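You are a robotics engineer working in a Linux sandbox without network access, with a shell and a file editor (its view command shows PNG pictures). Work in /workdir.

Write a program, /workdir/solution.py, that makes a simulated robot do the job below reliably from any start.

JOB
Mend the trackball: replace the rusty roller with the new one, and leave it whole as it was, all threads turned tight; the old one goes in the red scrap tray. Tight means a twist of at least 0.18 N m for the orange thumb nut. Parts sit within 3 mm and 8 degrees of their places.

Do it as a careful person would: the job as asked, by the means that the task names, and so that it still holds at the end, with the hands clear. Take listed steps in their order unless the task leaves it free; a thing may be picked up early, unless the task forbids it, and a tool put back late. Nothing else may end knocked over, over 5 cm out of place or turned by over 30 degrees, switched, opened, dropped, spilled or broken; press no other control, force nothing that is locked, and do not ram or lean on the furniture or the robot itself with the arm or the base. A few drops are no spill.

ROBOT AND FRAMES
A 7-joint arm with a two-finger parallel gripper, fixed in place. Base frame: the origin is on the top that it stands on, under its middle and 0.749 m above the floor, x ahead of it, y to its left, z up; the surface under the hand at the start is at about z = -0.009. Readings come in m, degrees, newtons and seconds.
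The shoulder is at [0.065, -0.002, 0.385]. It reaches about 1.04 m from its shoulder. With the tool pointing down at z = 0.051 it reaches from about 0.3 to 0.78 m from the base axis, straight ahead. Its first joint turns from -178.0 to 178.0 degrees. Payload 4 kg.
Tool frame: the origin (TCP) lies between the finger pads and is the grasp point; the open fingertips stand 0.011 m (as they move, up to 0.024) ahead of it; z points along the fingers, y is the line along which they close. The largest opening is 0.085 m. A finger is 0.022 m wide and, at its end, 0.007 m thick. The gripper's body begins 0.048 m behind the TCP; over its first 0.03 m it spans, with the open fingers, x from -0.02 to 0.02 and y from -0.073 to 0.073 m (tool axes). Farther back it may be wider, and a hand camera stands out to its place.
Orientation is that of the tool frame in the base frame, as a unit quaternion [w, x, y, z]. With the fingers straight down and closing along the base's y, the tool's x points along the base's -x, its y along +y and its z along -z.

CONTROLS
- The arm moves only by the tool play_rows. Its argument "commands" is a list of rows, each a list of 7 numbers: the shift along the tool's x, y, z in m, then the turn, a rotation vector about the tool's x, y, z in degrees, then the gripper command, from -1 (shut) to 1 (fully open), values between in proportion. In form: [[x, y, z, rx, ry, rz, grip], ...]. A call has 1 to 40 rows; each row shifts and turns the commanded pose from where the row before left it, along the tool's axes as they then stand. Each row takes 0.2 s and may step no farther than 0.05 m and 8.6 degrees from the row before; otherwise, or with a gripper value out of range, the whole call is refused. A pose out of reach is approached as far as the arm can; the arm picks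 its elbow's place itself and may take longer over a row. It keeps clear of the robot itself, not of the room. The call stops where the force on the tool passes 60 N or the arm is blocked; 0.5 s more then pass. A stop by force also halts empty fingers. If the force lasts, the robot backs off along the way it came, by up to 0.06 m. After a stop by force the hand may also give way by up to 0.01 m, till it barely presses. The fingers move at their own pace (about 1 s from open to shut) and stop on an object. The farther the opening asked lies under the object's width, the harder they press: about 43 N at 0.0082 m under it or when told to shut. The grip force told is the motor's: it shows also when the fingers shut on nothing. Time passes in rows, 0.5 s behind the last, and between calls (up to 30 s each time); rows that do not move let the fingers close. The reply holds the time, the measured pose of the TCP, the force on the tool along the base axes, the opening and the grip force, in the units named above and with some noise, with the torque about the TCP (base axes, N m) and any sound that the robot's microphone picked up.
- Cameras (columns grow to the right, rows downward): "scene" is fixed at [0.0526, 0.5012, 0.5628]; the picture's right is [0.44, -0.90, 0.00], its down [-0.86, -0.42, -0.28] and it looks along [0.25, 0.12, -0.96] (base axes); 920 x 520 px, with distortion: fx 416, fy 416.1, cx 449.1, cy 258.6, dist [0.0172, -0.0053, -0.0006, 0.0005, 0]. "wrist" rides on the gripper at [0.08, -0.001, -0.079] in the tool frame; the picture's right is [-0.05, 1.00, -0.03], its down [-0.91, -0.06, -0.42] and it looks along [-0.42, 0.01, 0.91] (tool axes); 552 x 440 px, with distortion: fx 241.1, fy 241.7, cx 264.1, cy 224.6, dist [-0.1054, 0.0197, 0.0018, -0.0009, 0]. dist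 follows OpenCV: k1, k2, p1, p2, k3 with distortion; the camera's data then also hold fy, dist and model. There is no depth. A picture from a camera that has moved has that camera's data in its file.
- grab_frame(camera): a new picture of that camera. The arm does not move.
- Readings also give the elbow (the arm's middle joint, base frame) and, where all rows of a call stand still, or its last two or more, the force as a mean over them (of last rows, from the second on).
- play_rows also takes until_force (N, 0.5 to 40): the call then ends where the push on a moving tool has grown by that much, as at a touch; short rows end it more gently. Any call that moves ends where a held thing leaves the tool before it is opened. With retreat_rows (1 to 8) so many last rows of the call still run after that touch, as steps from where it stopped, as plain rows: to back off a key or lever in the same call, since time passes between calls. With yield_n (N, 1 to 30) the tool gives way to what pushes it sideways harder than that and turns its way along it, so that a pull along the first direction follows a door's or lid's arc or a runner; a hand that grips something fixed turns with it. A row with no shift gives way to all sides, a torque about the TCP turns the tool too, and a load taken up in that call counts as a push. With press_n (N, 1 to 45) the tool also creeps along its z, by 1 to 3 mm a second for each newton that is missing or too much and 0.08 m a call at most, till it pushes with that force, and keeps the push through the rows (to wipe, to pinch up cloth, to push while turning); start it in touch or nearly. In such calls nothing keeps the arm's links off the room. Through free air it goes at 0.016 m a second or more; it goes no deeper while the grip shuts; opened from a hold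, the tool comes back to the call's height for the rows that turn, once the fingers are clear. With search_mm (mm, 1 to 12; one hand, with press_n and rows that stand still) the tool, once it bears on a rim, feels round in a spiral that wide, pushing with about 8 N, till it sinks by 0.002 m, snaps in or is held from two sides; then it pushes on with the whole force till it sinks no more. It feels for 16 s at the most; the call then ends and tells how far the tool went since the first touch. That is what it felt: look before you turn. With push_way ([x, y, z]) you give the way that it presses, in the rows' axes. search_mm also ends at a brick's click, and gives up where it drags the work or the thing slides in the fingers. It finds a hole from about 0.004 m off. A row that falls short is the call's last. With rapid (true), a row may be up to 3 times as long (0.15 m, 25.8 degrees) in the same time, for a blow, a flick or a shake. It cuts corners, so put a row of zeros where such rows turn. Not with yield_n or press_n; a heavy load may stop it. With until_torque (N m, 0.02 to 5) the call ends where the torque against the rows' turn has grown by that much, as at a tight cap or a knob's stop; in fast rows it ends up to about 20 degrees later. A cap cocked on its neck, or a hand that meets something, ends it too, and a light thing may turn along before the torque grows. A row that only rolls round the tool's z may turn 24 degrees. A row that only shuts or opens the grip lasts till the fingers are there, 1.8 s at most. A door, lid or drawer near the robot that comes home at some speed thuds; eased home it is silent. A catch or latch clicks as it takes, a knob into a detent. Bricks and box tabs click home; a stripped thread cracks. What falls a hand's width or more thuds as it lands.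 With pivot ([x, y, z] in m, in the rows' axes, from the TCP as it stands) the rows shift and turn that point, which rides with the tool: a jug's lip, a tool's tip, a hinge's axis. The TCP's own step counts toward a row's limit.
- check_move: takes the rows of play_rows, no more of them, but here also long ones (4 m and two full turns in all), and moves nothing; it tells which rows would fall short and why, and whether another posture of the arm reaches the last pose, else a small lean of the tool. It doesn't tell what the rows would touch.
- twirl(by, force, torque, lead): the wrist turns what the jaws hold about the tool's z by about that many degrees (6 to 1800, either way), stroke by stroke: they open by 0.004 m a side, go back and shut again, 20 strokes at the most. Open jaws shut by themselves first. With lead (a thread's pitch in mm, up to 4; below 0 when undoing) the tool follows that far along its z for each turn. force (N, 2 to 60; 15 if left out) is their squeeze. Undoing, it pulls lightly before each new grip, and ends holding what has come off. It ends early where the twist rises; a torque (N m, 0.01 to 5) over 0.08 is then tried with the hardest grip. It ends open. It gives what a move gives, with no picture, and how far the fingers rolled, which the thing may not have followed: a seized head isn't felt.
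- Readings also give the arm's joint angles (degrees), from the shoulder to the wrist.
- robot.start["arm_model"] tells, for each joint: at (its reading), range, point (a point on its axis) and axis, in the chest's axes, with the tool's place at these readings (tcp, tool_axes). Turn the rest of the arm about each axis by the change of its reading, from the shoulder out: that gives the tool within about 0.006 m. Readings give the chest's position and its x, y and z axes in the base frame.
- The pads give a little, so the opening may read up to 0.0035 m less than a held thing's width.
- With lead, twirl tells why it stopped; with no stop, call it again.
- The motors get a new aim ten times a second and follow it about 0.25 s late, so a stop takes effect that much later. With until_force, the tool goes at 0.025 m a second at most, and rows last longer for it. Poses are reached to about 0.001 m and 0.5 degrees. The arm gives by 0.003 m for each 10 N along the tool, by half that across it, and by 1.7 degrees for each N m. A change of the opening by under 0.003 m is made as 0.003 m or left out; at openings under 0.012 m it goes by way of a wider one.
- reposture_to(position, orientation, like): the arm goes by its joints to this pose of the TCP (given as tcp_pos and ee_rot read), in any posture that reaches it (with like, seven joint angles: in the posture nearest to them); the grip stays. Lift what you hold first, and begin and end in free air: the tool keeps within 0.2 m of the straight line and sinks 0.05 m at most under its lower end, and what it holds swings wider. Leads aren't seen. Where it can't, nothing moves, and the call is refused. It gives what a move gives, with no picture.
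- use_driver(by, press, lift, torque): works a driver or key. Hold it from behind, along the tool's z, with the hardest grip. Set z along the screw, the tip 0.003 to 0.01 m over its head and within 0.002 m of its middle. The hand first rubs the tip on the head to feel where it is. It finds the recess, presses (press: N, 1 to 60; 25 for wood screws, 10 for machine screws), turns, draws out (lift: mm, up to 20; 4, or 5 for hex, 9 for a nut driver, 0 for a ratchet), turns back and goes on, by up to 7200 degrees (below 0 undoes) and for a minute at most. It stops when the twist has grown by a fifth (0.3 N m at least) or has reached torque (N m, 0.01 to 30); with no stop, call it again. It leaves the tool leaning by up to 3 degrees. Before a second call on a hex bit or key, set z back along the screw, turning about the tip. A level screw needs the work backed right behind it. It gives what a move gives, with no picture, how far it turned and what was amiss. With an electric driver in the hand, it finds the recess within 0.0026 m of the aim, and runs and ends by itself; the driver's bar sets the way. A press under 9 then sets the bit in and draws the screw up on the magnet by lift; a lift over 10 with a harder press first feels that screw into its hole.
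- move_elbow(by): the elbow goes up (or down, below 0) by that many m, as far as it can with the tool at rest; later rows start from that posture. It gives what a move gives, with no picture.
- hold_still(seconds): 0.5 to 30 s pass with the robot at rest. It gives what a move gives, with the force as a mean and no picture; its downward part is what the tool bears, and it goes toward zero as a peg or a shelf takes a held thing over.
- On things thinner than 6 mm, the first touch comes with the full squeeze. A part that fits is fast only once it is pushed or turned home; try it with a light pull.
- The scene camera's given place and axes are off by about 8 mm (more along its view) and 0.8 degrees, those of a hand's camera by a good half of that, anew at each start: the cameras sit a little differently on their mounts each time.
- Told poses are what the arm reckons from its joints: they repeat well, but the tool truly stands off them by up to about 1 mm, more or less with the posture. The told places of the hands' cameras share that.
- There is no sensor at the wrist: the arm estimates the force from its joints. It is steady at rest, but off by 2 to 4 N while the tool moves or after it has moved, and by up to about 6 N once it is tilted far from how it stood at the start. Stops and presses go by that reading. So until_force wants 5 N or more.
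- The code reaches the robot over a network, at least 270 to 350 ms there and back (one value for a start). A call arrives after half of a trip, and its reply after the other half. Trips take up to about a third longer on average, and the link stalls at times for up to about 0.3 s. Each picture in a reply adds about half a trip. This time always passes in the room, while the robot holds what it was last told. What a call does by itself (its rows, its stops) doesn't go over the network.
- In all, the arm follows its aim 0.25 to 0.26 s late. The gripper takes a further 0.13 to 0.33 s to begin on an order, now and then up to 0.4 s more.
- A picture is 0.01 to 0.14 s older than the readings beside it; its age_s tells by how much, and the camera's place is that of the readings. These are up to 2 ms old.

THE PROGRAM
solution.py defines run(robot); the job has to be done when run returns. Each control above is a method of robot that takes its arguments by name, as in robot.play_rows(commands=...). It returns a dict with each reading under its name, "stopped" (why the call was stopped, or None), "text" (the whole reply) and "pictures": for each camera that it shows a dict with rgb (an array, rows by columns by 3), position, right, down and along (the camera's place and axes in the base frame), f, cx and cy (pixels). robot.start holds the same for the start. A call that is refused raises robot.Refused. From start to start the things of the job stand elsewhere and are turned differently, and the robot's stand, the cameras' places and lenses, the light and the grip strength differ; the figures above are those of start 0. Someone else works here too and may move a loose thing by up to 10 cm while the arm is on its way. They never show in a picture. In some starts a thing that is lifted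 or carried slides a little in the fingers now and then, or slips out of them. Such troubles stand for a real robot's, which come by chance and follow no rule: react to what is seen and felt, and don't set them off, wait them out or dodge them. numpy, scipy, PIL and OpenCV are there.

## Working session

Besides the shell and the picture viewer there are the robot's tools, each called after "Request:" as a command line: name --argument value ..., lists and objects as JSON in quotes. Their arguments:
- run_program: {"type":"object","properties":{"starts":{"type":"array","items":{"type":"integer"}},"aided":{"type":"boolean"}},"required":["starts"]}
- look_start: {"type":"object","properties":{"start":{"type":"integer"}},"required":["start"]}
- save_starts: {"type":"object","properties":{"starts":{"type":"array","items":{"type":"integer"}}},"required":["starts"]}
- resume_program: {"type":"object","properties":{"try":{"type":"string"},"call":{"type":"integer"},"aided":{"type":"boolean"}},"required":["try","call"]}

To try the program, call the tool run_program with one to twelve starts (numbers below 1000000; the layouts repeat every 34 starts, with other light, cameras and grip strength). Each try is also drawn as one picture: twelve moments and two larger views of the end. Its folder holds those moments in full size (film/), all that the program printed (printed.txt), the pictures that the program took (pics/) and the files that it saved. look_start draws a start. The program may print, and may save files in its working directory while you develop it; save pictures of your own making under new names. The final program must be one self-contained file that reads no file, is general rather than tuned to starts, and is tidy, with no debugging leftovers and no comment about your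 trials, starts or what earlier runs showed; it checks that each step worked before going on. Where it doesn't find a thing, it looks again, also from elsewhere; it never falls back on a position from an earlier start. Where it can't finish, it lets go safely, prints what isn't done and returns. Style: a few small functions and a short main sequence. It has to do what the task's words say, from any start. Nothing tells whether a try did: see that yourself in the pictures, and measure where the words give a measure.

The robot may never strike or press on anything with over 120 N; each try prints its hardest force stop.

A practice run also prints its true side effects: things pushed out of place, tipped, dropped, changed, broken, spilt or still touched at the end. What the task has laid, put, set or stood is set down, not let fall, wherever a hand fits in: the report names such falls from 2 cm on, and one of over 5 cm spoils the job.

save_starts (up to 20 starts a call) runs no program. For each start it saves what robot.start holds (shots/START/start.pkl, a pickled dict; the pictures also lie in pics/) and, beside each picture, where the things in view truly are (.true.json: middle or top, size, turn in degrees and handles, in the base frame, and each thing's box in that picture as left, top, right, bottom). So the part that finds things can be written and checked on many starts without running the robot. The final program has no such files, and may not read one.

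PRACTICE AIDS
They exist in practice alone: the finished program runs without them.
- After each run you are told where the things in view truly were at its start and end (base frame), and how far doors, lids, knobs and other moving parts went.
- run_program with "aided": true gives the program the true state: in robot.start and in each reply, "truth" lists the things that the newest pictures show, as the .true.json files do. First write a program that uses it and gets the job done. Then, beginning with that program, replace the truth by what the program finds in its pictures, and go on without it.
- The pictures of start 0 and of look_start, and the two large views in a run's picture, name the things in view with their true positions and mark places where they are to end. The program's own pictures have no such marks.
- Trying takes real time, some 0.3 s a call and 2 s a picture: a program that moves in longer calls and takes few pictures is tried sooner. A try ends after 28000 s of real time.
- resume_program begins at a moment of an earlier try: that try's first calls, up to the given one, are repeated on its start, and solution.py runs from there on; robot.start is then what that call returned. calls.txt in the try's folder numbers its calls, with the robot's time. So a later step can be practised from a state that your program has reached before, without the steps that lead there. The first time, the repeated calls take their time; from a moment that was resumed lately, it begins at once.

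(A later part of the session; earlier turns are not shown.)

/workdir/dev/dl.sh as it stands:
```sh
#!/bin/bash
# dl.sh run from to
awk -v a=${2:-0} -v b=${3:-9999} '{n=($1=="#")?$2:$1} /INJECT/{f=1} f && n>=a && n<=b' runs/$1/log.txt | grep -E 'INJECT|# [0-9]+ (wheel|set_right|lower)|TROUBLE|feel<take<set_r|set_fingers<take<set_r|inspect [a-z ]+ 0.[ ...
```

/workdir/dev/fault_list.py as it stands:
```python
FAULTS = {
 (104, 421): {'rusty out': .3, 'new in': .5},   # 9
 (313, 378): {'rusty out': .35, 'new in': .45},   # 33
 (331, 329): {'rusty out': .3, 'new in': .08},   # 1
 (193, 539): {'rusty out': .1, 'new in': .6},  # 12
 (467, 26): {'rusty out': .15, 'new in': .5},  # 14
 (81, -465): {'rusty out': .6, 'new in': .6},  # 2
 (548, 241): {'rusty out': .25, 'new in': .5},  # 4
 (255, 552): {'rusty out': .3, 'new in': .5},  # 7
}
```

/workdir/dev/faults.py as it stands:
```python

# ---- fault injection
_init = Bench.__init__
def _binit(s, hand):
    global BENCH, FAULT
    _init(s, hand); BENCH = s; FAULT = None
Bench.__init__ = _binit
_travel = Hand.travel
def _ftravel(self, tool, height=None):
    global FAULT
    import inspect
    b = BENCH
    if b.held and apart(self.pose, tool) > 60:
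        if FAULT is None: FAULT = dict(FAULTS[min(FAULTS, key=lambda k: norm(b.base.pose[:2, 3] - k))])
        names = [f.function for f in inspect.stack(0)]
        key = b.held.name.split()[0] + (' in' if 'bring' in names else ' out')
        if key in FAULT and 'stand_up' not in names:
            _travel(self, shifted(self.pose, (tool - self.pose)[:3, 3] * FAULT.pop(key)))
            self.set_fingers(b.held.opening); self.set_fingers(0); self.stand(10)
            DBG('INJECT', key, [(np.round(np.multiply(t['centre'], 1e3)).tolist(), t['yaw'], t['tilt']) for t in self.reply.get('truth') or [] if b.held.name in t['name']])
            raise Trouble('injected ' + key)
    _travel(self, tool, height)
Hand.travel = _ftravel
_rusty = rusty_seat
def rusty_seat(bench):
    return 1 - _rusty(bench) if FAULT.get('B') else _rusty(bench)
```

Request:
run_program --starts '[3063,3065,3070,3075,3076,3077]' --aided true

```text
start 3063: the program ran to its end; ended at 1147 s after 318 calls; force stops 0; side effects: none; picture: runs/048_start3063/film.png
truly, at the start (base frame, m): trackball base middle [0.306, 0.47, 0.032], turned 107.0 degrees; new roller middle [0.234, 0.148, 0.015], turned 67.0 degrees; red ball middle [0.306, 0.47, 0.048], turned 107.0 degrees; trackball cover middle [0.306, 0.47, 0.062], turned 107.0 degrees; orange thumb nut middle [0.323, 0.416, 0.063], turned 107.0 degrees; orange thumb nut middle [0.29, 0.523, 0.063], turned 107.0 degrees; scrap top [0.312, 0.681, 0.0], turned 58.0 degrees; spares tray middle [0.197, 0.16, 0.007], turned 67.0 degrees; trackball leaflet middle [-0.017, 0.502, 0.129], turned 76.0 degrees
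truly, at the end (base frame, m): trackball base middle [0.307, 0.469, 0.032], turned 107.0 degrees; new roller middle [0.234, 0.148, 0.015], turned 67.0 degrees; steel roller middle [0.311, 0.441, 0.027], turned -162.0 degrees; idler roller middle [0.282, 0.482, 0.027], turned 62.0 degrees; red ball middle [0.156, 0.355, 0.024], turned 120.0 degrees; trackball cover middle [0.156, 0.356, 0.006], turned -90.0 degrees; optical sensor middle [0.235, 0.58, 0.012], turned 75.0 degrees; optical sensor middle [0.282, 0.432, 0.033], turned -163.0 degrees; orange thumb nut middle [0.323, 0.332, 0.004], turned -14.0 degrees; orange thumb nut middle [0.163, 0.488, 0.004], turned 0.0 degrees; rusty roller middle [0.296, 0.469, 0.019], turned -126.0 degrees; scrap top [0.312, 0.681, 0.0], turned 58.0 degrees; red scrap tray middle [0.312, 0.681, 0.01], turned 58.0 degrees; trackball leaflet middle [-0.017, 0.502, 0.129], turned 76.0 degrees; spares tray middle [0.197, 0.16, 0.007], turned 67.0 degrees
rus 0 retries 0; rus 1 retries 0; rus 2 retries 9; Stopped, as _drop keeps failing. Not done: swap the roller, close the trackball.
calls 318 real 1420 cpu 261

start 3065: the program ran to its end; ended at 1142 s after 367 calls; force stops 0; side effects: none; picture: runs/048_start3065/film.png
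truly, at the start (base frame, m): trackball base middle [0.016, -0.551, 0.034], turned 157.0 degrees; new roller middle [0.14, -0.793, 0.016], turned 93.0 degrees; red ball middle [0.016, -0.551, 0.052], turned 157.0 degrees; trackball cover middle [0.016, -0.551, 0.067], turned 157.0 degrees; orange thumb nut middle [0.073, -0.575, 0.068], turned 157.0 degrees; orange thumb nut middle [-0.04, -0.528, 0.068], turned 157.0 degrees; scrap top [0.025, -0.263, -0.001], turned 89.0 degrees; red scrap tray middle [0.025, -0.263, 0.008], turned 89.0 degrees; trackball leaflet middle [-0.223, -0.52, 0.127], turned 92.0 degrees
truly, at the end (base frame, m): trackball base middle [0.016, -0.552, 0.034], turned 157.0 degrees; new roller middle [0.14, -0.793, 0.016], turned 93.0 degrees; steel roller middle [0.043, -0.567, 0.029], turned -113.0 degrees; idler roller middle [-0.013, -0.563, 0.028], turned 112.0 degrees; red ball middle [0.134, -0.422, 0.025], turned 165.0 degrees; trackball cover middle [0.135, -0.422, 0.005], turned 150.0 degrees; optical sensor middle [-0.069, -0.415, 0.012], turned 135.0 degrees; optical sensor middle [0.03, -0.599, 0.036], turned -113.0 degrees; orange thumb nut middle [-0.01, -0.39, 0.003], turned 28.0 degrees; orange thumb nut middle [0.142, -0.629, 0.003], turned 61.0 degrees; rusty roller middle [0.044, -0.289, 0.009], turned -92.0 degrees; scrap top [0.025, -0.263, -0.001], turned 89.0 degrees; red scrap tray middle [0.025, -0.263, 0.008], turned 89.0 degrees; trackball leaflet middle [-0.223, -0.52, 0.127], turned 92.0 degrees; orange lead plug middle [-0.292, -0.23, 0.001], turned 92.0 degrees; orange lead plug middle [-0.293, -0.19, 0.001], turned 92.0 degrees
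rus 0 retries 0; rus 1 retries 0; rus 2 retries 0; rus 3 retries 2; rus 4 retries 0; CRASH SystemError('enough') [('run', 1597), ('run', 1568), ('swap_roller', 1549), ('attempt', 1660)]
calls 367 real 1356 cpu 182

start 3070: the program ran to its end; ended at 1878 s after 472 calls; force stops 0; side effects: tb roller worn on the floor; tb roller worn was dropped, not set down; picture: runs/048_start3070/film.png
truly, at the start (base frame, m): trackball base middle [0.291, -0.4, 0.038], turned 83.0 degrees; new roller middle [0.309, -0.771, 0.02], turned 71.0 degrees; red ball middle [0.291, -0.4, 0.054], turned 83.0 degrees; trackball cover middle [0.291, -0.4, 0.068], turned 83.0 degrees; orange thumb nut middle [0.284, -0.458, 0.07], turned 83.0 degrees; orange thumb nut middle [0.299, -0.342, 0.07], turned 83.0 degrees; scrap top [0.162, -0.2, 0.004], turned 92.0 degrees; red scrap tray middle [0.162, -0.2, 0.013], turned 92.0 degrees
truly, at the end (base frame, m): trackball base middle [0.292, -0.4, 0.038], turned 83.0 degrees; new roller middle [0.309, -0.771, 0.02], turned 71.0 degrees; steel roller middle [0.284, -0.429, 0.032], turned 173.0 degrees; idler roller middle [0.274, -0.377, 0.032], turned 38.0 degrees; red ball middle [0.115, -0.385, 0.029], turned 105.0 degrees; trackball cover middle [0.115, -0.385, 0.01], turned 90.0 degrees; optical sensor middle [0.172, -0.52, 0.017], turned 105.0 degrees; optical sensor middle [0.252, -0.424, 0.039], turned 173.0 degrees; orange thumb nut middle [0.305, -0.543, 0.007], turned -152.0 degrees; orange thumb nut middle [0.233, -0.536, 0.007], turned -180.0 degrees; scrap top [0.162, -0.2, 0.004], turned 92.0 degrees; trackball leaflet middle [-0.061, -0.545, 0.133], turned 102.0 degrees; red scrap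 tray middle [0.162, -0.2, 0.013], turned 92.0 degrees
rus 0 retries 0; rus 1 retries 9; Stopped, as _drop keeps failing. Not done: swap the roller, close the trackball.
calls 472 real 2057 cpu 460

start 3075: the program ran to its end; ended at 1021 s after 327 calls; force stops 0; side effects: none; picture: runs/048_start3075/film.png
truly, at the start (base frame, m): trackball base middle [0.117, 0.609, 0.028], turned 143.0 degrees; new roller middle [0.206, 0.238, 0.011], turned 104.0 degrees; red ball middle [0.117, 0.609, 0.043], turned 143.0 degrees; trackball cover middle [0.117, 0.609, 0.056], turned 143.0 degrees; orange thumb nut middle [0.16, 0.576, 0.059], turned 110.0 degrees; orange thumb nut middle [0.074, 0.641, 0.059], turned 117.0 degrees; scrap top [0.013, 0.802, -0.003], turned 123.0 degrees; spares tray middle [0.171, 0.225, 0.003], turned 104.0 degrees; trackball leaflet middle [-0.19, 0.449, 0.126], turned 102.0 degrees
truly, at the end (base frame, m): trackball base middle [0.116, 0.608, 0.028], turned 143.0 degrees; new roller middle [0.206, 0.238, 0.011], turned 104.0 degrees; steel roller middle [0.136, 0.589, 0.023], turned -127.0 degrees; idler roller middle [0.09, 0.604, 0.023], turned 98.0 degrees; red ball middle [0.05, 0.437, 0.02], turned 150.0 degrees; trackball cover middle [0.05, 0.436, 0.002], turned 150.0 degrees; optical sensor middle [0.192, 0.436, 0.008], turned 75.0 degrees; optical sensor middle [0.118, 0.565, 0.029], turned -127.0 degrees; orange thumb nut middle [-0.034, 0.632, 0.0], turned 16.0 degrees; orange thumb nut middle [0.207, 0.503, 0.0], turned -24.0 degrees; rusty roller middle [0.002, 0.77, 0.006], turned -56.0 degrees; scrap top [0.009, 0.8, -0.003], turned 123.0 degrees; red scrap tray middle [0.009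, 0.8, 0.007], turned 123.0 degrees; red lead plug middle [-0.315, 0.705, -0.001], turned 104.0 degrees; red lead plug middle [-0.305, 0.666, -0.001], turned 104.0 degrees; orange lead plug middle [-0.32, 0.727, -0.001], turned 104.0 degrees
rus 0 retries 0; rus 1 retries 0; rus 2 retries 0; rus 3 retries 0; rus 4 retries 0; CRASH SystemError('enough') [('run', 1597), ('run', 1568), ('swap_roller', 1549), ('attempt', 1660)]
calls 327 real 1208 cpu 128

start 3076: the program ran to its end; ended at 1028 s after 335 calls; force stops 0; side effects: none; picture: runs/048_start3076/film.png
truly, at the start (base frame, m): trackball base middle [0.154, -0.42, 0.032], turned 111.0 degrees; new roller middle [0.436, -0.729, 0.015], turned 120.0 degrees; red ball middle [0.154, -0.42, 0.047], turned 111.0 degrees; trackball cover middle [0.154, -0.42, 0.061], turned 111.0 degrees; orange thumb nut middle [0.174, -0.471, 0.062], turned 111.0 degrees; orange thumb nut middle [0.135, -0.369, 0.062], turned 111.0 degrees; scrap top [0.056, -0.228, 0.0], turned 111.0 degrees; trackball leaflet middle [-0.024, -0.65, 0.129], turned 122.0 degrees; red scrap tray middle [0.056, -0.228, 0.01], turned 111.0 degrees; orange lead plug middle [-0.185, -0.412, 0.003], turned 119.0 degrees
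truly, at the end (base frame, m): trackball base middle [0.155, -0.42, 0.032], turned 112.0 degrees; new roller middle [0.436, -0.729, 0.015], turned 120.0 degrees; steel roller middle [0.161, -0.447, 0.027], turned -158.0 degrees; idler roller middle [0.129, -0.409, 0.027], turned 67.0 degrees; red ball middle [0.217, -0.604, 0.024], turned 120.0 degrees; trackball cover middle [0.217, -0.604, 0.006], turned 15.0 degrees; optical sensor middle [0.307, -0.492, 0.012], turned 120.0 degrees; optical sensor middle [0.133, -0.458, 0.033], turned -158.0 degrees; orange thumb nut middle [0.009, -0.359, 0.004], turned -149.0 degrees; orange thumb nut middle [0.021, -0.432, 0.004], turned -45.0 degrees; rusty roller middle [0.055, -0.235, 0.01], turned -100.0 degrees; scrap top [0.056, -0.228, 0.0], turned 111.0 degrees; red scrap tray middle [0.056, -0.228, 0.01], turned 111.0 degrees; orange lead plug middle [-0.204, -0.354, 0.003], turned 136.0 degrees; orange lead plug middle [-0.185, -0.412, 0.003], turned 119.0 degrees; white lead plug middle [-0.288, -0.255, 0.002], turned 124.0 degrees
rus 0 retries 0; rus 1 retries 0; rus 2 retries 0; rus 3 retries 0; rus 4 retries 0; CRASH SystemError('enough') [('run', 1597), ('run', 1568), ('swap_roller', 1549), ('attempt', 1660)]
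calls 335 real 1217 cpu 133

start 3077: the program ran to its end; ended at 2157 s after 542 calls; force stops 0; side effects: tb roller worn on the floor; picture: runs/048_start3077/film.png
truly, at the start (base frame, m): trackball base middle [0.129, -0.438, 0.03], turned 129.0 degrees; new roller middle [0.097, -0.811, 0.014], turned 94.0 degrees; red ball middle [0.129, -0.438, 0.045], turned 129.0 degrees; trackball cover middle [0.129, -0.438, 0.059], turned 129.0 degrees; orange thumb nut middle [0.163, -0.48, 0.06], turned 129.0 degrees; orange thumb nut middle [0.094, -0.396, 0.06], turned 129.0 degrees; scrap top [0.078, -0.236, -0.001], turned 95.0 degrees; trackball leaflet middle [-0.239, -0.524, 0.128], turned 92.0 degrees
truly, at the end (base frame, m): trackball base middle [0.129, -0.438, 0.03], turned 129.0 degrees; new roller middle [0.097, -0.811, 0.014], turned 94.0 degrees; steel roller middle [0.143, -0.462, 0.025], turned -140.0 degrees; idler roller middle [0.101, -0.436, 0.025], turned 84.0 degrees; red ball middle [-0.003, -0.569, 0.022], turned 120.0 degrees; trackball cover middle [-0.004, -0.568, 0.004], turned 135.0 degrees; optical sensor middle [-0.027, -0.422, 0.01], turned 75.0 degrees; optical sensor middle [0.12, -0.481, 0.031], turned -141.0 degrees; orange thumb nut middle [0.177, -0.576, 0.002], turned 9.0 degrees; orange thumb nut middle [0.012, -0.359, 0.002], turned -2.0 degrees; scrap top [0.078, -0.236, -0.001], turned 95.0 degrees; trackball leaflet middle [-0.239, -0.524, 0.128], turned 92.0 degrees; red scrap tray middle [0.078, -0.236, 0.008], turned 95.0 degrees
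rus 0 retries 0; rus 1 retries 0; rus 2 retries 9; Stopped, as _drop keeps failing. Not done: swap the roller, close the trackball.
calls 542 real 2293 cpu 554
```

```bash
cd /workdir; for r in 3063 3070 3077; do echo == $r; dev/dl.sh 048_start$r 0 330 | sed -E 's/[0-9]+ inspect [^|]*\|//g' | cut -c1-300; done; dev/dl.sh 048_start3065 270 400 | sed -E 's/[0-9]+ inspect [^|]*\|//g' | cut -c1-300
```

```text
== 3063
175 
INJECT |184 wheel pitch 8 err [-0.2, 0.4, 0.3] dy0|188 set_right 14 39.0 |191 feel 9  [417.9, 448.4, 25.1] w20.0|192 set_fingers 1  [417.6, 448.0, 24.9] w15.2|196 lower [-0.4  0.4  0.6] |213 
INJECT |222 wheel pitch 11 err [1.0, 1.4, 1.5] dy0|222 set_right 10 283.0 |225 feel 5  [288.9, 461.8, 55.1] w11.2|226 spring<feel 1  [288.5, 461.2, 55.2] w11.2|227 set_fingers 1  [286.2, 461.8, 57.4] w0.0|228 set_fingers 1  [286.1, 462.0, 57.9] w10.8|228 TROUBLE the fingers missed the |
   236 wheel pitch 11 err [1.1, 1.2, 1.2] dy0|236 set_right 16 328.0 |239 feel 5  [283.5, 466.0, 60.2] w11.6|239 TROUBLE in the way at the |
   247 wheel pitch 14 err [1.3, 1.6, 0.9] dy1|247 set_right 16 320.0 |250 feel 7  [297.3, 458.0, 69.7] w11.2|250 TROUBLE in the way at the |
   258 wheel pitch 13 err [0.6, 0.8, 0.9] dy1|258 set_right 22 356.0 |261 feel 5  [276.9, 467.9, 60.7] w11.2|261 TROUBLE in the way at the |
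   269 wheel pitch 12 err [1.0, 1.3, 1.3] dy0|269 set_right 0 358.0 |273 feel 10  [298.8, 475.7, 59.1] w28.9|273 TROUBLE in the way at the |
   281 wheel pitch 12 err [1.4, 1.3, 0.8] dy0|281 set_right 15 363.0 |284 feel 7  [286.1, 461.7, 62.9] w11.6|284 TROUBLE in the way at the |
   292 wheel pitch 15 err [0.3, 1.5, 0.9] dy1|292 set_right 22 372.0 |295 feel 6  [299.5, 455.4, 70.0] w11.6|295 TROUBLE in the way at the |
   303 wheel pitch 12 err [0.5, 1.7, 0.5] dy1|303 set_right 11 371.0 |306 feel 10  [303.8, 481.4, 57.5] w19.6|306 TROUBLE in the way at the |
   314 wheel pitch 15 err [0.6, 1.8, 0.9] dy1|314 set_right 14 382.0 |317 feel 9  [296.0, 467.8, 57.4] w19.6|317 TROUBLE in the way at the |
   
== 3070
185 
INJECT |219 TROUBLE the is nowhere to be seen |
   256 TROUBLE the is nowhere to be seen |
   284 TROUBLE the is nowhere to be seen |
   321 TROUBLE the is nowhere to be seen |
   
== 3077
173 
INJECT |182 wheel pitch 3 err [0.7, -1.1, 1.8] dy2|186 set_right 10 32.0 |189 feel 5  [150.4, -422.4, 50.4] w11.5|190 set_fingers 1  [151.3, -422.6, 50.6] w2.4|194 lower [ 1.   0.3 -0.4] |211 
INJECT |250 TROUBLE the is nowhere to be seen |
   286 TROUBLE the is nowhere to be seen |
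   327 TROUBLE the is nowhere to be seen |
   
271 feel 6  [10.0, -581.5, 57.4] w11.6|272 set_fingers 1  [9.9, -581.9, 57.5] w2.9|276 lower [ 0.5 -1.7  2.5] |289 TROUBLE a move ended early (stopped in row 6: the held thing left |
   297 wheel pitch 8 err [0.4, 0.9, -0.0] dy0|297 set_right 10 62.0 |301 feel 5  [-104.7, -344.8, 37.9] w11.2|302 spring<feel 1  [-103.6, -344.6, 38.1] w11.2|303 set_fingers 1  [-103.7, -344.5, 38.0] w2.9|307 lower [-0.9 -0.6  2.1] |324 
INJECT |333 wheel pitch 10 err [-2.7, 1.4, -1.3] dy2|333 set_right 22 247.0 |338 feel 5  [16.4, -563.9, 53.2] w11.6|339 spring<feel 1  [15.6, -563.0, 53.3] w11.6|340 set_fingers 1  [15.5, -563.1, 53.2] w2.9|344 lower [-1.   0.4 -1.5] |362 lower [ 0.2 -0.9  0.1] |
```

```bash
cd /workdir && cp -r src dev/src_048 && dev/build.sh final && wc -l solution.py && awk 'length>100' solution.py | head && grep -n "DBG" solution.py | head; cat dev/build.sh; python -m pyflakes solution.py 2>&1 | head
```

```text
1552 solution.py
1552 solution.py
#!/bin/bash
cd /workdir
if [ "$1" = final ]; then cat src/[0-9]*.py | grep -v '^ *DBG(' > solution.py
elif [ "$1" = faults ]; then cat src/[0-9]*.py dev/tail.py dev/faults.py dev/fault_list.py > solution.py
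else cat src/[0-9]*.py dev/tail.py > solution.py; fi
python3 -m py_compile solution.py; python3 -m pyflakes solution.py 2>/dev/null; wc -l solution.py
python3.13: No module named pyflakes
```

```bash
cd /workdir && cat src/1_geometry.py src/2_parts.py
```

```text
"""Mend a trackball: open it, swap the rusty roller for the new one, and close it again.

Lengths are in mm and angles in degrees. Poses are 4 x 4 matrices in the robot's base frame.
"""
from contextlib import suppress
from dataclasses import dataclass, replace
from itertools import chain, islice, product

import cv2
import numpy as np
from numpy.linalg import inv, norm
from scipy.optimize import least_squares
from scipy.spatial.transform import Rotation


class Trouble(Exception):
    """A step did not work."""


# ---------------------------------------------------------------- geometry

UP = np.array([0.0, 0.0, 1.0])


def frame(shift=(0, 0, 0), turn=(0, 0, 0)):
    pose = np.eye(4)
    pose[:3, :3] = Rotation.from_rotvec(turn, degrees=True).as_matrix()
    pose[:3, 3] = shift
    return pose


def spin(yaw):
    return frame(turn=(0, 0, yaw))


def shifted(pose, by):
    return frame(by) @ pose


def raised(pose, by):
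    return shifted(pose, by * UP)


def turned(pose, turn, pivot):
    return frame(pivot, turn) @ frame(-pivot) @ pose


def apply(pose, points):
    return np.asarray(points) @ pose[:3, :3].T + pose[:3, 3]


def turn_of(pose):
    return Rotation.from_matrix(pose[:3, :3]).as_rotvec(degrees=True)


def turn_between(a, b):
    """The shortest turn that takes direction a to direction b."""
    axis = np.cross(a, b)
    return axis / max(norm(axis), 1e-9) * np.degrees(np.arctan2(norm(axis), np.dot(a, b)))


def bearing(vector):
    return np.degrees(np.arctan2(vector[1], vector[0]))


def wrap(angle):
    return (angle + 180) % 360 - 180


def apart(a, b):
    """The level distance between two poses."""
    return norm(a[:2, 3] - b[:2, 3])


def box(xs, ys, zs):
    return np.array([[x, y, z] for x in xs for y in ys for z in zs], float)


def post(radius, zs, x=0, y=0):
    ring = np.radians(np.arange(0, 360, 10))
    return np.array([[x + radius * np.cos(a), y + radius * np.sin(a), z] for z in zs for a in ring])


def rod(radius, xs):
    return post(radius, xs)[:, [2, 0, 1]]


def sphere(radius):
    levels = np.radians(np.arange(-85, 90, 10))
    return np.vstack([post(radius * np.cos(a), [radius * np.sin(a)]) for a in levels])


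def level_grid(centre, radius, cell):
    """Points of a level square round centre; rows run along y and columns along x."""
    count = int(radius / cell)
    x, y = np.meshgrid(*[np.arange(-count, count + 1) * cell] * 2)
    return np.dstack([x, y, 0 * x]) + centre


# ---------------------------------------------------------------- the things
# A shape is a list of (colour, corners of a convex solid) at nominal size.

NUT = [("orange", post(12.45, (3.8, 15.4))),
       ("not orange", post(5.5, (0, 3.8))),
       ("not bright", post(2.8, [15.4]))]
COVER = [("yellow", box((-73, 73), (-64, 64), (0, 4))),
         ("dark", post(34, (4, 11))),
         ("dark", box((-19.6, 19.6), (50.6, 57.8), (4, 19.6))),
         ("dark", box((-19.6, 19.6), (-57.8, -50.6), (4, 19.6)))]
BALL = [("red", sphere(28.6))]
SENSOR = [("blue", box((-6.9, 6.9), (-8.8, 8.8), (8.4, 33.1))),
          ("blue", box((-16.3, -6.9), (-6.9, 6.9), (25.2, 32.8))),
          ("not bright", box((-4.4, 4.4), (-4.4, 4.4), (0, 8.4))),
          ("not blue", box((-4.1, 4.1), (-5.15, 5.15), [33.1]))]
ROLLER = [("grey", np.r_[rod(7.9, (-12, 12)), rod(6.3, (-19.5, 19.5))]),
          ("grey", rod(12.7, (25.4, 27.2)))]
GLEAM = [("pale", rod(2.4, (-19, 19)) + 3 * UP)]
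RUST = [("rust", rod(7.9, (-11, 11)))]
WHEEL_END = [("pale", rod(1.8, (19.5, 25.4))), ("pale", ROLLER[1][1]), ("not pale", ROLLER[1][1])]
BASE = [("dark", box((-79.3, 79.3), (-73.4, 73.4), (2, 14))),
        ("yellow", box((-70.4, 70.4), (-72.2, -64), (13.9, 14)))]
SCRAP_TRAY = [("red", box((-64, 64), (-64, 64), (2, 28)))]
SPARES_TRAY = [("green", box((-75, 75), (-90, 90), (0, 10)))]

# Where the parts sit, in the frame of the trackball's base.
COVER_SEAT = frame((0, 0, 58.2))
NUT_SEATS = [frame((-58, 0, 62.2)), frame((58, 0, 62.2))]
BALL_SEAT = frame((0, 0, 53.6))
ROLLER_SEATS = [frame((0, -29.2, 31.8)), frame((-29.2, 0, 31.8), (0, 0, 90))]
IDLER_SEAT = frame((20.6, 20.6, 31.8), (0, 0, -45))
SENSOR_SEATS = [seat @ frame((41.2, 0, -9.8)) for seat in ROLLER_SEATS]

# The ways that a part can lie on a level surface, the proper one first.
NUT_RESTS = [frame(), frame((0, 0, 12.45), (0, 90, 0)), frame((0, 0, 15.4), (180, 0, 0))]
SENSOR_RESTS = [frame(), frame((0, 0, 6.9), (0, 90, 0)), frame((0, 0, 3.5), (0, -63, 0)),
                frame((0, 0, 8.8), (90, 0, 0)), frame((0, 0, 8.8), (-90, 0, 0)),
                frame((0, 0, 33.1), (180, 0, 0))]
ROLLER_RESTS = [frame((0, 0, 9.5), (0, -7, 0))]
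BALL_RESTS = [frame((0, 0, 28.6))]


def posed(shape, pose):
    return [(colour, apply(pose, corners)) for colour, corners in shape]


def scaled(shape, scale):
    return [(colour, corners * scale) for colour, corners in shape]


def corners_of(shape):
    return np.vstack([corners for _, corners in shape])


def upward(shape):
    return sorted(shape, key=lambda solid: round(solid[1][:, 2].max(), 3))


def rim_of(tray):
    x, y, z = corners_of(tray).max(0)
    walls = box((x - 4, x), (-y, y), (0, z)), box((-x, x), (y - 4, y), (0, z))
    return [(tray[0][0], wall * [side, side, 1]) for wall in walls for side in (-1, 1)]


CLOSED = posed(COVER, COVER_SEAT) + [("red", np.r_[post(24, [69]), post(15, [78])])]
STUD_END = [("not yellow", post(3, (10, 12.8)))]
POSTS = ([("dark", post(6, (14, 58.2), x, y)) for x in (-64, 64) for y in (-54, 54)]
         + [("dark", post(4, (14, 75), x)) for x in (-58, 58)])
FORKS = [("grey", box((x - 3, x + 3), (-10, 10), (-18, -2))) for x in (-16.5, 16.5)]
SOCKET = [("grey", box((-7.5, 7.5), (-7.5, 7.5), (-8, 8.4)))]
HOLDERS = sum([posed(FORKS, seat) for seat in ROLLER_SEATS + [IDLER_SEAT]]
              + [posed(SOCKET, seat) for seat in SENSOR_SEATS], [])

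# The robot stands with its mast on a plate that overhangs the table.
PLATE = box((-120, 122), (-120, 238), (60, 102))
STAND = [("dark", post(100, (0, 102))),
         ("grey", post(55, (0, 450), 60)),
         ("grey", post(35, (0, 700), -60, 180))]
```

```bash
cd /workdir && cat src/3_vision.py src/4_hand.py
```

```text
# ---------------------------------------------------------------- seeing

def ramp(value, zero, one):
    return np.clip((value - zero) / (one - zero), 0, 1)


COLOURS = {
    "yellow": lambda r, g, b: ramp(b / g, .8, .25) * ramp(g / r, .48, .6) * ramp(g / r, 1.25, 1.05),
    "orange": lambda r, g, b: ramp(g / r, .8, .5) * ramp(g / r, .22, .34) * ramp(b / g, 1.05, .8),
    "red": lambda r, g, b: ramp(g / r, .65, .28),
    "rust": lambda r, g, b: ramp(g / r, .9, .5) * ramp(g / r, .25, .38),
    "blue": lambda r, g, b: ramp(b / r, 1.05, 1.8) * ramp(b / g, 1, 1.25),
    "green": lambda r, g, b: ramp(g / r, 1.1, 1.9) * ramp(g / b, 1.15, 1.5),
    "grey": lambda r, g, b: ramp(np.log(abs(np.maximum(r, g) - b) + 10), 4.7, 3.1),
    "bright": lambda r, g, b: ramp(np.log(r), 2.7, 5.5),
    "pale": lambda r, g, b: ramp(np.log(b), 3.6, 5.6),
    "dark": lambda r, g, b: ramp(np.maximum(r, g), 150, 40),
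}


def tone(rgb, colour):
    """How much each pixel has the named colour, from 0 to 1."""
    if colour.startswith("not "):
        return 1 - tone(rgb, colour[4:])
    return COLOURS[colour](*np.moveaxis(np.maximum(rgb, 0) + 8, -1, 0))


def paint(canvas, points, value):
    hull = cv2.convexHull(np.round(points * 16).astype(np.int32))
    cv2.fillConvexPoly(canvas, hull, value, shift=4)


def camera_pose(picture):
    pose = frame(np.multiply(picture["position"], 1000))
    pose[:3, :3] = np.c_[picture["right"], picture["down"], picture["along"]]
    return pose


class View:
    """A picture with its camera. error is the camera's true pose in its told frame."""

    def __init__(self, picture, error=np.eye(4)):
        self.rgb = cv2.GaussianBlur(np.asarray(picture["rgb"], np.float32), (0, 0), 0.7)
        self.told = camera_pose(picture)
        self.pose = self.told @ error
        self.focal = np.array([picture["f"], picture.get("fy", picture["f"])])
        self.centre = np.array([picture["cx"], picture["cy"]])
        self.distortion = picture.get("dist", np.zeros(5))
        self.clear = np.zeros(self.rgb.shape[:2], np.float32)
        self.clear[3:-3, 3:-3] = 1

    def hide(self, solids):
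        """Disregard the pixels that these solids cover."""
        for corners in solids:
            paint(self.clear, self.project(corners), 0)
        return self

    def keep(self, points):
        """Disregard the pixels outside these points."""
        inside = np.zeros_like(self.clear)
        paint(inside, self.project(points), 1)
        self.clear *= inside
        return self

    def slopes(self, points):
        local = apply(inv(self.pose), points)
        return np.clip(local[..., :2] / np.maximum(local[..., 2:], 1), -3, 3)

    def project(self, points):
        x, y = np.moveaxis(self.slopes(points), -1, 0)
        k1, k2, p1, p2, k3 = self.distortion
        r = np.minimum(x * x + y * y, 4)
        bent = [x * k + 2 * p1 * x * y + p2 * (r + 2 * x * x),
                y * k + 2 * p2 * x * y + p1 * (r + 2 * y * y)]
        return np.stack(bent, -1) * self.focal + self.centre

    def sample(self, pixels):
        """The colours at a grid of pixel positions, and which of them are in clear view."""
        pixels = pixels.astype(np.float32)
        return (cv2.remap(self.rgb, pixels, None, cv2.INTER_CUBIC, borderMode=cv2.BORDER_REPLICATE),
                cv2.remap(self.clear, pixels, None, cv2.INTER_LINEAR) > 0.99)

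    def shows(self, points):
        return self.sample(self.project(points)[None])[1][0]

    def outline(self, corners):
        """Points along a solid's outline, with their pixels and outward normals."""
        hull = cv2.convexHull(np.float32(self.slopes(corners) * 1000), returnPoints=False)[:, 0]
        first, second = hull, np.roll(hull, -1)
        pixels = self.project(corners)
        ends = np.r_[0, np.cumsum(norm(pixels[second] - pixels[first], axis=1))]
        count = int(np.clip(ends[-1] / 2.5, 12, 160))
        spots = (np.arange(count) + 0.5) / count * ends[-1]
        side = np.searchsorted(ends, spots) - 1
        share = (spots - ends[side]) / np.diff(ends)[side]
        weights = np.zeros((count, len(corners)))
        weights[np.arange(count), first[side]] = 1 - share
        weights[np.arange(count), second[side]] = share
        points = weights @ corners
        pixels = self.project(points)
        along = self.project(points + 0.01 * (corners[second] - corners[first])[side]) - pixels
        return points, pixels, along[:, ::-1] * [1, -1] / (norm(along, axis=1)[:, None] + 1e-12)

    def covers(self, corners, pixels):
        """Which of the pixels lie within the picture of a solid."""
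        hull = cv2.convexHull(np.float32(self.project(corners)))
        return np.array([cv2.pointPolygonTest(hull, tuple(pixel), True) > 0.2 for pixel in pixels])

    def edges(self, shape, pose, reach):
        """Look up to reach pixels across a shape's outline for where its colours end.

        Gives rows of (point of the shape, pixel found, normal, share of its solid's outline),
        and how many outlines are in view.
        """
        steps = np.arange(-reach - 2, reach + 2.1, 0.5)
        solids, found, in_view = posed(shape, pose), [], 0
        for colour, corners in solids:
            sight = self.pose[:3, 3] - corners[0]
            if np.ptp(corners @ pose[:3, 2]) < 0.01 and sight @ pose[:3, 2] < 0.4 * norm(sight):
                continue    # a mark on a face that is turned away
            points, pixels, normals = self.outline(corners)
            rgb, clear = self.sample(pixels[:, None] + steps[:, None] * normals[:, None])
            for other_colour, other in solids:
                higher = other[:, 2].mean() > corners[:, 2].mean() + 1
                if other is not corners and (higher or other_colour == colour):
                    clear[self.covers(other, pixels)] = False
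            tones = tone(rgb, colour)
            drop = tones[:, :-8] - tones[:, 8:]
            slope = norm(rgb[:, 5:-3] - rgb[:, 3:-5], axis=2)
            peak = (slope >= np.roll(slope, 1, 1)) & (slope > np.roll(slope, -1, 1))
            peak &= (drop > 0.15) & clear[:, :-8] & clear[:, 8:]
            merit = peak * drop * np.sqrt(slope) * np.exp(-0.5 * (steps[4:-4] / reach) ** 2)
            row, best = np.arange(len(pixels)), merit[:, 1:-1].argmax(1) + 1
            before, top, after = (slope[row, best + k] for k in (-1, 0, 1))
            between = (after - before) / np.maximum(2 * top - before - after, 1e-6) / 4
            ends = pixels + (steps[best + 4] + between)[:, None] * normals
            rows = np.c_[apply(inv(pose), points), ends, normals, np.ones(len(row)) / len(row)]
            found.append(rows[merit[row, best] > 0])
            in_view += clear[:, len(steps) // 2].mean()
        return np.vstack(found), in_view

    def misses(self, edges, pose):
        """By how many pixels the shape at pose misses the edges found."""
        return ((self.project(apply(pose, edges[:, :3])) - edges[:, 3:5]) * edges[:, 5:7]).sum(1)

    def support(self, shape, pose, least=0.3):
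        """The share of a shape's outline that the picture bears out, of what is in view.

        No less than the share least is taken to be in view.
        """
        edges, in_view = self.edges(shape, pose, 2)
        borne_out = edges[abs(self.misses(edges, pose)) < 1.3, 7].sum()
        return borne_out / max(in_view, least * len(shape))


LEVEL = (8, 8, 0, 0, 0, 8)


def residuals(views, edges, pose, reach):
    """The misses in all views, with the far ones played down."""
    misses = np.concatenate([view.misses(found, pose) for view, found in zip(views, edges)])
    return reach / 2 * np.arctan(misses * 2 / reach)


def fit(views, shape, guess, spread=LEVEL, reaches=(10, 6, 3, 2), axes=None):
    """Move a shape onto its edges. spread: how far it may shift along and turn about the axes."""
    axes = frame(guess[:3, 3]) if axes is None else axes

    def pose_at(x):
        return axes @ frame(*np.reshape(x * spread, (2, 3))) @ inv(axes) @ guess

    x = np.zeros(6)
    for reach in reaches:
        edges = [view.edges(shape, pose_at(x), reach)[0] for view in views]
        x = least_squares(lambda x: np.r_[residuals(views, edges, pose_at(x), reach), x], x).x
    return pose_at(x)


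def calibrate(views, shape, guess, scale, error):
    """Fit a level shape's pose and scale together with the error of the hand's camera."""
    spread = np.array([20, 20, 8, 0.1, 6, 6, 12, 0.6, 0.6, 0.6])

    def unpack(x):
        x = x * spread
        camera = error @ frame(x[4:7], x[7:])
        for view in views:
            view.pose = view.told @ camera
        return guess @ frame((x[0], x[1], 0), (0, 0, x[2])), scale + x[3], camera

    def sized(x):
        pose, size, _ = unpack(x)
        return pose @ np.diag([size, size, size, 1])

    x = np.zeros(10)
    for reach in (16, 12, 8, 4, 2, 2):
        pose = sized(x)
        edges = [view.edges(shape, pose, reach)[0] for view in views]
        x = least_squares(lambda x: np.r_[residuals(views, edges, sized(x), reach), x], x).x
    return unpack(x)


def peaks(values, spacing, count=8):
    """The highest places of a map, as (value, row, column)."""
    for _ in range(count):
        _, value, _, (column, row) = cv2.minMaxLoc(values)
        yield value, row, column
        cv2.circle(values, (column, row), spacing, 0, cv2.FILLED)


def search(view, shape, poses, radius):
    """Slide a shape over the level from each of the poses; gives (contrast, pose), best first."""
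    corners = corners_of(shape)
    middle = (corners.min(0) + corners.max(0)) / 2
    size = norm(corners - middle, axis=1).max()
    cell = max(size / 24, radius / 200)
    centre = np.mean([apply(pose, middle) for pose in poses], axis=0)
    grid = level_grid(centre, radius + 2 * size, cell)
    rgb, clear = view.sample(view.project(grid))
    colours = sorted({colour for colour, _ in shape if not colour.startswith("not ")})
    tones = [tone(rgb, colour) * clear for colour in colours]
    eye, half = view.pose[:3, 3], int(2 * size / cell)

    def slide(pose):
        here = apply(pose, middle)
        labels = np.zeros((2 * half + 1,) * 2, np.uint8)
        for colour, points in upward(posed(shape, pose)):
            cast = eye + (points - eye) * (centre[2] - eye[2]) / (points[:, 2:] - eye[2])
            label = colours.index(colour) + 1 if colour in colours else 99
            paint(labels, (cast - here)[:, :2] / cell + half, label)
        around = cv2.dilate(labels, np.ones((9, 9), np.uint8)) > 0
        contrasts = []
        for label, seen in enumerate(tones, 1):
            inside, outside = labels == label, around & (labels != label)
            if inside.any():
                kernel = inside / inside.sum() - outside / max(outside.sum(), 1)
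                contrasts.append(cv2.matchTemplate(seen, np.float32(kernel), cv2.TM_CCORR).clip(0))
        if not contrasts:
            return [(0, pose)]
        contrast = np.prod(contrasts, axis=0) ** (1 / len(contrasts))
        return [(value, shifted(pose, (grid[row + half, column + half] - here) * [1, 1, 0]))
                for value, row, column in peaks(contrast, half // 2)]

    roughly = [slide(pose)[0][1] for pose in poses]     # the shape looks different from there
    return sorted(chain(*map(slide, roughly)), key=lambda found: -found[0])


def locate(view, shape, poses, radius, tries=5):
    """The pose near one of poses that the picture bears out best, and how well."""
    def best_fit(starts):
        fits = [fit([view], shape, start, reaches=reaches)
                for start in starts for reaches in ((10, 6, 3, 2), (4, 3, 2))]
        return max(fits, key=lambda pose: view.support(shape, pose))

    def differ(a, b):
        return apart(a, b) > 15 or norm(turn_of(inv(a) @ b)) > 40

    found = []
    for contrast, pose in search(view, shape, poses, radius):
        if contrast > 0.2 and all(differ(other, pose) for _, other in found):
            found.append((contrast + view.support(shape, pose), pose))
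    guesses = [pose for _, pose in sorted(found, key=lambda guess: -guess[0])]
    best = best_fit(poses[:1] + guesses[:tries])
    end_for_end = best_fit([turned(best, 180 * UP, best[:3, 3])])
    if view.support(shape, end_for_end) > view.support(shape, best) + 0.1:
        best = end_for_end
    stands_out = any(apart(best, guess) < 20 for guess in guesses)
    return best, view.support(shape, best) * (1 if stands_out else 0.65)


def all_yaws(pose, period=360):
    yaws = sorted(range(-period // 2, period // 2, 15), key=abs) or [0]
    return [turned(pose, (0, 0, yaw), pose[:3, 3]) for yaw in yaws]


class Chart:
    """A top view of the table round the trackball that tells where there is room."""
    CELL = 4

    def __init__(self, views, footprint):
        self.centre = footprint.mean(0)
        self.grid = level_grid(self.centre, 520, self.CELL)
        self.distance = norm(self.grid - self.centre, axis=2)
        bare, trays, paper = np.zeros((3, *self.distance.shape), bool)
        for view in views:
            rgb, clear = view.sample(view.project(self.grid))
            shades = np.log(np.maximum(rgb, 0) + 8)
            wood = np.median(shades[clear & (abs(self.distance - 140) < 20)], axis=0)
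            r, g, b = np.moveaxis(shades - wood, -1, 0)
            bare |= clear & (norm([(r - g) / 0.1, (g - b) / 0.22, g / 0.6], axis=0) < 1)
            trays |= clear & (tone(rgb, "red") + tone(rgb, "green") > 0.6)
            paper |= clear & (b - r > 0.15) & (g > -0.1)
        bare = self.solid(bare, 5)
        self.leaflet = self.grid[self.largest(self.solid(paper & ~bare, 11))]
        self.uphill, self.front = self.front_of(self.leaflet - self.centre)
        before_leaflet = self.before_leaflet(self.grid)
        self.bare = bare & (before_leaflet > 0)
        row = np.r_[footprint, self.grid[self.solid(trays, 9)]]
        # The floor may look like the table, so only what lies between the things is surely table.
        self.off_table = self.inset(~self.cover(np.r_[row, self.leaflet]))
        self.off_row = self.inset(~self.cover(row)).clip(0)
        self.reach = norm((self.grid - SHOULDER)[..., :2], axis=2)
        near_the_work = (self.off_table < 110) & (self.off_row < 170) & (before_leaflet > 10)
        self.workplace = self.grid[near_the_work & (self.reach > 150) & (self.reach < 860)]

    @staticmethod
    def front_of(points):
        """The direction and distance of the long edge that these points turn toward the origin."""
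        ways = np.array([spin(yaw)[:3, 0] for yaw in range(0, 360, 3)])
        depths = points @ ways.T
        fronts = depths.min(0, initial=999)
        best = (fronts * (depths < fronts + 20).sum(0)).argmax()
        return ways[best], fronts[best]

    @staticmethod
    def solid(mask, size):
        return cv2.medianBlur(np.uint8(mask), size) > 0

    def largest(self, mask):
        labels = cv2.connectedComponents(np.uint8(self.inset(~mask) < 30))[1]
        return mask & (labels == np.bincount(labels[mask], minlength=1).argmax())

    def inset(self, mask):
        """How far each cell lies inside a mask; below 0 outside it."""
        inside = cv2.distanceTransform(np.uint8(mask), cv2.DIST_L2, 5)
        outside = cv2.distanceTransform(np.uint8(~mask), cv2.DIST_L2, 5)
        return np.clip(inside - outside, -999, 999) * self.CELL

    def cover(self, points):
        mask = np.zeros(self.distance.shape, np.uint8)
        if len(points):
            paint(mask, (points - self.grid[0, 0])[:, :2] / self.CELL, 1)
        return mask > 0

    def before_leaflet(self, points):
        return self.front - (points - self.centre) @ self.uphill

    def allows(self, pose):
        return norm(self.workplace[:, :2] - pose[:2, 3], axis=1).min() < 2 * self.CELL

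    def spot_for(self, shape, taken):
        """A pose for a shape on bare table, in easy reach and clear of the footprints taken."""
        free = self.bare & ~np.any([self.cover(points) for points in taken], axis=0)
        room = self.inset(free)
        toll = 0.3 * np.maximum(abs(self.reach - 500) - 140, 0)
        toll += 0.01 * self.distance + 0.1 * self.off_row
        toll += np.maximum(self.off_table + 20 + corners_of(shape)[:, 0].max() / 3, 0)
        spots = []
        for pose in all_yaws(frame(self.centre), 180):
            outline = self.cover(apply(pose, corners_of(shape)))[100:-100, 100:-100]
            gap = cv2.erode(room, np.uint8(outline))
            merit = np.minimum(gap, 45) + 6 * np.minimum(gap - 15, 0) - toll
            best = np.unravel_index(merit.argmax(), merit.shape)
            spots.append((merit[best], shifted(pose, self.grid[best] - self.centre)))
        DBG('spot_for', round(max(spot[0] for spot in spots)))
        return max(spots, key=lambda spot: spot[0])[1]


# ---------------------------------------------------------------- the hand

SHOULDER = np.array([60.0, 0.0, 385.0])
WRIST = (0, 0, -309.5)
REACH = (260, 718)
WIDE = 85
SURVEY_HEIGHT = 330


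def upright(position, yaw):
    """A tool pose with the fingers straight down."""
    return frame(position, (0, 0, yaw)) @ frame(turn=(180, 0, 0))


def azimuth(pose):
    return bearing(pose[:3, 3] - SHOULDER)


def roll_of(tool):
    """The wrist's turn from its middle, where the camera is on the side away from the arm."""
    return wrap(bearing(tool[:3, 0]) - azimuth(tool))


def in_reach(tool):
    wrist = apply(tool, WRIST) - SHOULDER
    return norm(wrist[:2]) > REACH[0] and norm(wrist) < REACH[1]


def lean_of(tool):
    return norm(turn_between(tool[:3, 2], -UP))


def swing_of(tool):
    """How far a leaning tool takes the arm to the side, where the room has not been seen."""
    return abs(wrap(azimuth(tool @ frame(WRIST)) - azimuth(tool)))


def over(pose, roll=0, offset=(0, 0, 0)):
    """An upright tool pose at a place, with the wrist turned by roll."""
    return upright(pose[:3, 3], azimuth(pose) + roll) @ frame(offset)


def leaning(tool):
    """A pose leant toward or away from the arm by as little as brings it into reach."""
    axis = spin(azimuth(tool))[:3, 1]
    for angle in sorted(range(-45, 46), key=abs):
        pose = turned(tool, angle * axis, tool[:3, 3])
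        if in_reach(pose):
            return pose
    raise Trouble("a place is out of reach")


def off_plate(points):
    """How far points are from the robot's plate."""
    return (abs(points - PLATE.mean(0)) - np.ptp(PLATE, axis=0) / 2).max(-1)


def backed_out(tool):
    """A tool pose, drawn back along its axis if it is under the robot's plate."""
    under = off_plate(tool[:3, 3] + 60 * UP) < 25
    return tool @ frame((0, 0, -120 * under))


def fingertip(width):
    """How far the fingertips stand ahead of the TCP."""
    return np.sqrt(57.15 ** 2 - (width / 2 - 5.4) ** 2) - 33


def fingers(width):
    """Solids that enclose the fingers, in the tool frame."""
    tip, face = fingertip(width), width / 2
    pad = np.r_[box((-12, 12), (face, face + 9), [tip]),
                box((-12, 12), (face, face + 16), [tip - 38])]
    links = np.r_[box((-19, 19), (face + 5, face + 33), [tip - 39]),
                  box((-20, 20), (4, 72), [-55])]
    return [solid * [1, side, 1] for solid in (pad, links) for side in (-1, 1)]


def hand_points(width):
    """Points all through the fingers, the gripper, the wrist and the camera, in the tool frame."""
    solids = fingers(width) + [box((-38, 38), (-50, 50), (-150, -75)),
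                               box((-60, 60), (-60, 60), (-380, -150)),
                               box((55, 110), (-28, 28), (-150, -62))]
    u = np.linspace((1, 0), (0, 1), 7)
    return np.vstack([np.kron(np.kron(u, u), u) @ corners for corners in solids])


def line(start, end, step=40):
    shift, turn = end[:3, 3] - start[:3, 3], turn_of(end @ inv(start))
    count = int(max(norm(shift) / step, norm(turn) / 8)) + 1
    return [shifted(turned(start, turn * share, start[:3, 3]), shift * share)
            for share in np.arange(1, count + 1) / count]


class Hand:
    """The robot's controls, in terms of tool poses."""

    def __init__(self, robot):
        self.robot = robot
        self.opening = WIDE
        self.camera_error = np.eye(4)
        self.cruise = 155
        self.heard = ""
        self.read(robot.start)

    def read(self, reply):
        self.reply = reply
        self.pose = frame(np.multiply(reply["tcp_pos"], 1000))
        self.pose[:3, :3] = Rotation.from_quat(np.roll(reply["ee_rot"], -1)).as_matrix()
        self.width = reply["gripper_width"] * 1000
        self.force = np.array(reply.get("mean force", reply["wrist_force"]))
        self.twist = reply["wrist_torque"][2]
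        self.heard += "".join(text for text in reply["text"].splitlines() if "heard" in text)
        last_joint = reply["joint angles"][6]
        self.roll = last_joint + wrap(roll_of(self.pose) - last_joint)

    def rows(self, poses):
        steps = [inv(a) @ b for a, b in zip([self.pose] + poses, poses)]
        grip = 2 * self.opening / WIDE - 1
        return np.round([[*step[:3, 3] / 1000, *turn_of(step), grip] for step in steps], 6).tolist()

    def play(self, rows, **options):
        """Gives the reason if the robot stopped early."""
        for first in range(0, len(rows), 40):
            try:
                self.read(self.robot.play_rows(commands=rows[first:first + 40], **options))
            except self.robot.Refused as refusal:
                raise Trouble(f"a move was refused ({refusal})") from refusal
            if self.reply["stopped"]:
                break
        return self.reply["stopped"]

    def follow(self, poses, **options):
        return self.play(self.rows(poses), **options)

    def go(self, poses, **options):
        """Go through poses in free air and come to rest."""
        stop = self.follow(poses + poses[-1:], **options)
        if stop:
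            raise Trouble(f"a move ended early ({stop})")

    def settle(self, goal, within):
        """Go warily to a pose close to the work, and correct what the arm misses it by."""
        self.go(line(self.pose, goal), until_force=15)
        if norm((self.pose - goal)[:3, 3]) > 15:
            raise Trouble("the arm can't get there")
        for _ in range(3):
            if apart(self.pose, goal) > within:
                self.go([goal])

    def above(self, tool, height=None):
        return raised(tool, (height or self.cruise) - tool[2, 3])

    def rise(self):
        if self.pose[2, 3] < self.cruise - 3:
            clear = backed_out(self.pose)
            self.go(line(self.pose, clear) + line(clear, self.above(clear)))

    def travel(self, tool, height=None):
        """Go to a pose high over tool, rolling the way round that the wrist allows."""
        clear, goal = backed_out(self.pose), leaning(self.above(tool, height))
        top = max(clear[2, 3], goal[2, 3])
        start, end = leaning(self.above(clear, top)), leaning(self.above(goal, top))
        roll = self.roll - roll_of(goal)
        count = abs(roll) / 8 + len(line(start, end @ spin(-roll)))
        level = line(start, end @ spin(-roll), (apart(start, end) + 1e-9) / count)
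        level = [pose @ spin(roll * (i + 1) / len(level)) for i, pose in enumerate(level)]
        self.go(line(self.pose, clear) + line(clear, start) + level + line(end, goal))
        self.raise_elbow()

    def raise_elbow(self):
        """Bring the elbow back up if it has wandered to the side, where a wall may stand."""
        sideways = spin(azimuth(self.pose @ frame(WRIST)))[:3, 1]
        with suppress(self.robot.Refused):
            for _ in range(4):
                if abs((np.multiply(self.reply["elbow"], 1000) - SHOULDER) @ sideways) > 170:
                    self.read(self.robot.move_elbow(by=0.3))

    def feel(self, goal, force=7, step=2):
        """Move slowly toward goal. True if the tool met something on the way."""
        if self.follow(line(self.pose, goal, step), until_force=force):
            return True
        short = self.pose[2, 3] - goal[2, 3]
        if abs(short) > 2:
            self.spring(short)
        return abs(short) > 2

    def stand(self, rows=3, **options):
        return self.follow([self.pose] * rows, **options)

    def set_fingers(self, opening):
        if opening != self.opening:
            self.opening = opening
            self.stand(1)

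    def spring(self, by):
        """Shift the arm's aim up or down. If the fingers hold something fixed, the arm flexes."""
        self.follow([raised(self.pose, by)])

    def tug(self, by, **options):
        """Pull up. True if what the fingers hold came along freely."""
        goal = raised(self.pose, by)
        self.follow([goal] * 3, **options)
        return goal[2, 3] - self.pose[2, 3] < 1.8

    def rolling(self, roll, step=23):
        """The poses on the way to a turn of the wrist."""
        count = int(abs(self.roll - roll) / step) + 1
        return [self.pose @ spin((self.roll - roll) * (i + 1) / count) for i in range(count)]

    def regrip(self, roll, opening):
        """Let go, turn the wrist and grip again."""
        self.opening = opening
        rows = self.rows([self.pose] + self.rolling(roll))
        self.opening = 0
        if self.play(rows + self.rows([self.pose])):
            raise Trouble("the wrist could not turn")

    def look(self):
        picture = self.robot.grab_frame(camera="wrist")["pictures"]["wrist"]
        in_the_way = [apply(self.pose, solid) for solid in fingers(self.width)]
        return View(picture, self.camera_error).hide(in_the_way)

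    def overview(self):
        return View(self.robot.grab_frame(camera="scene")["pictures"]["scene"])
```

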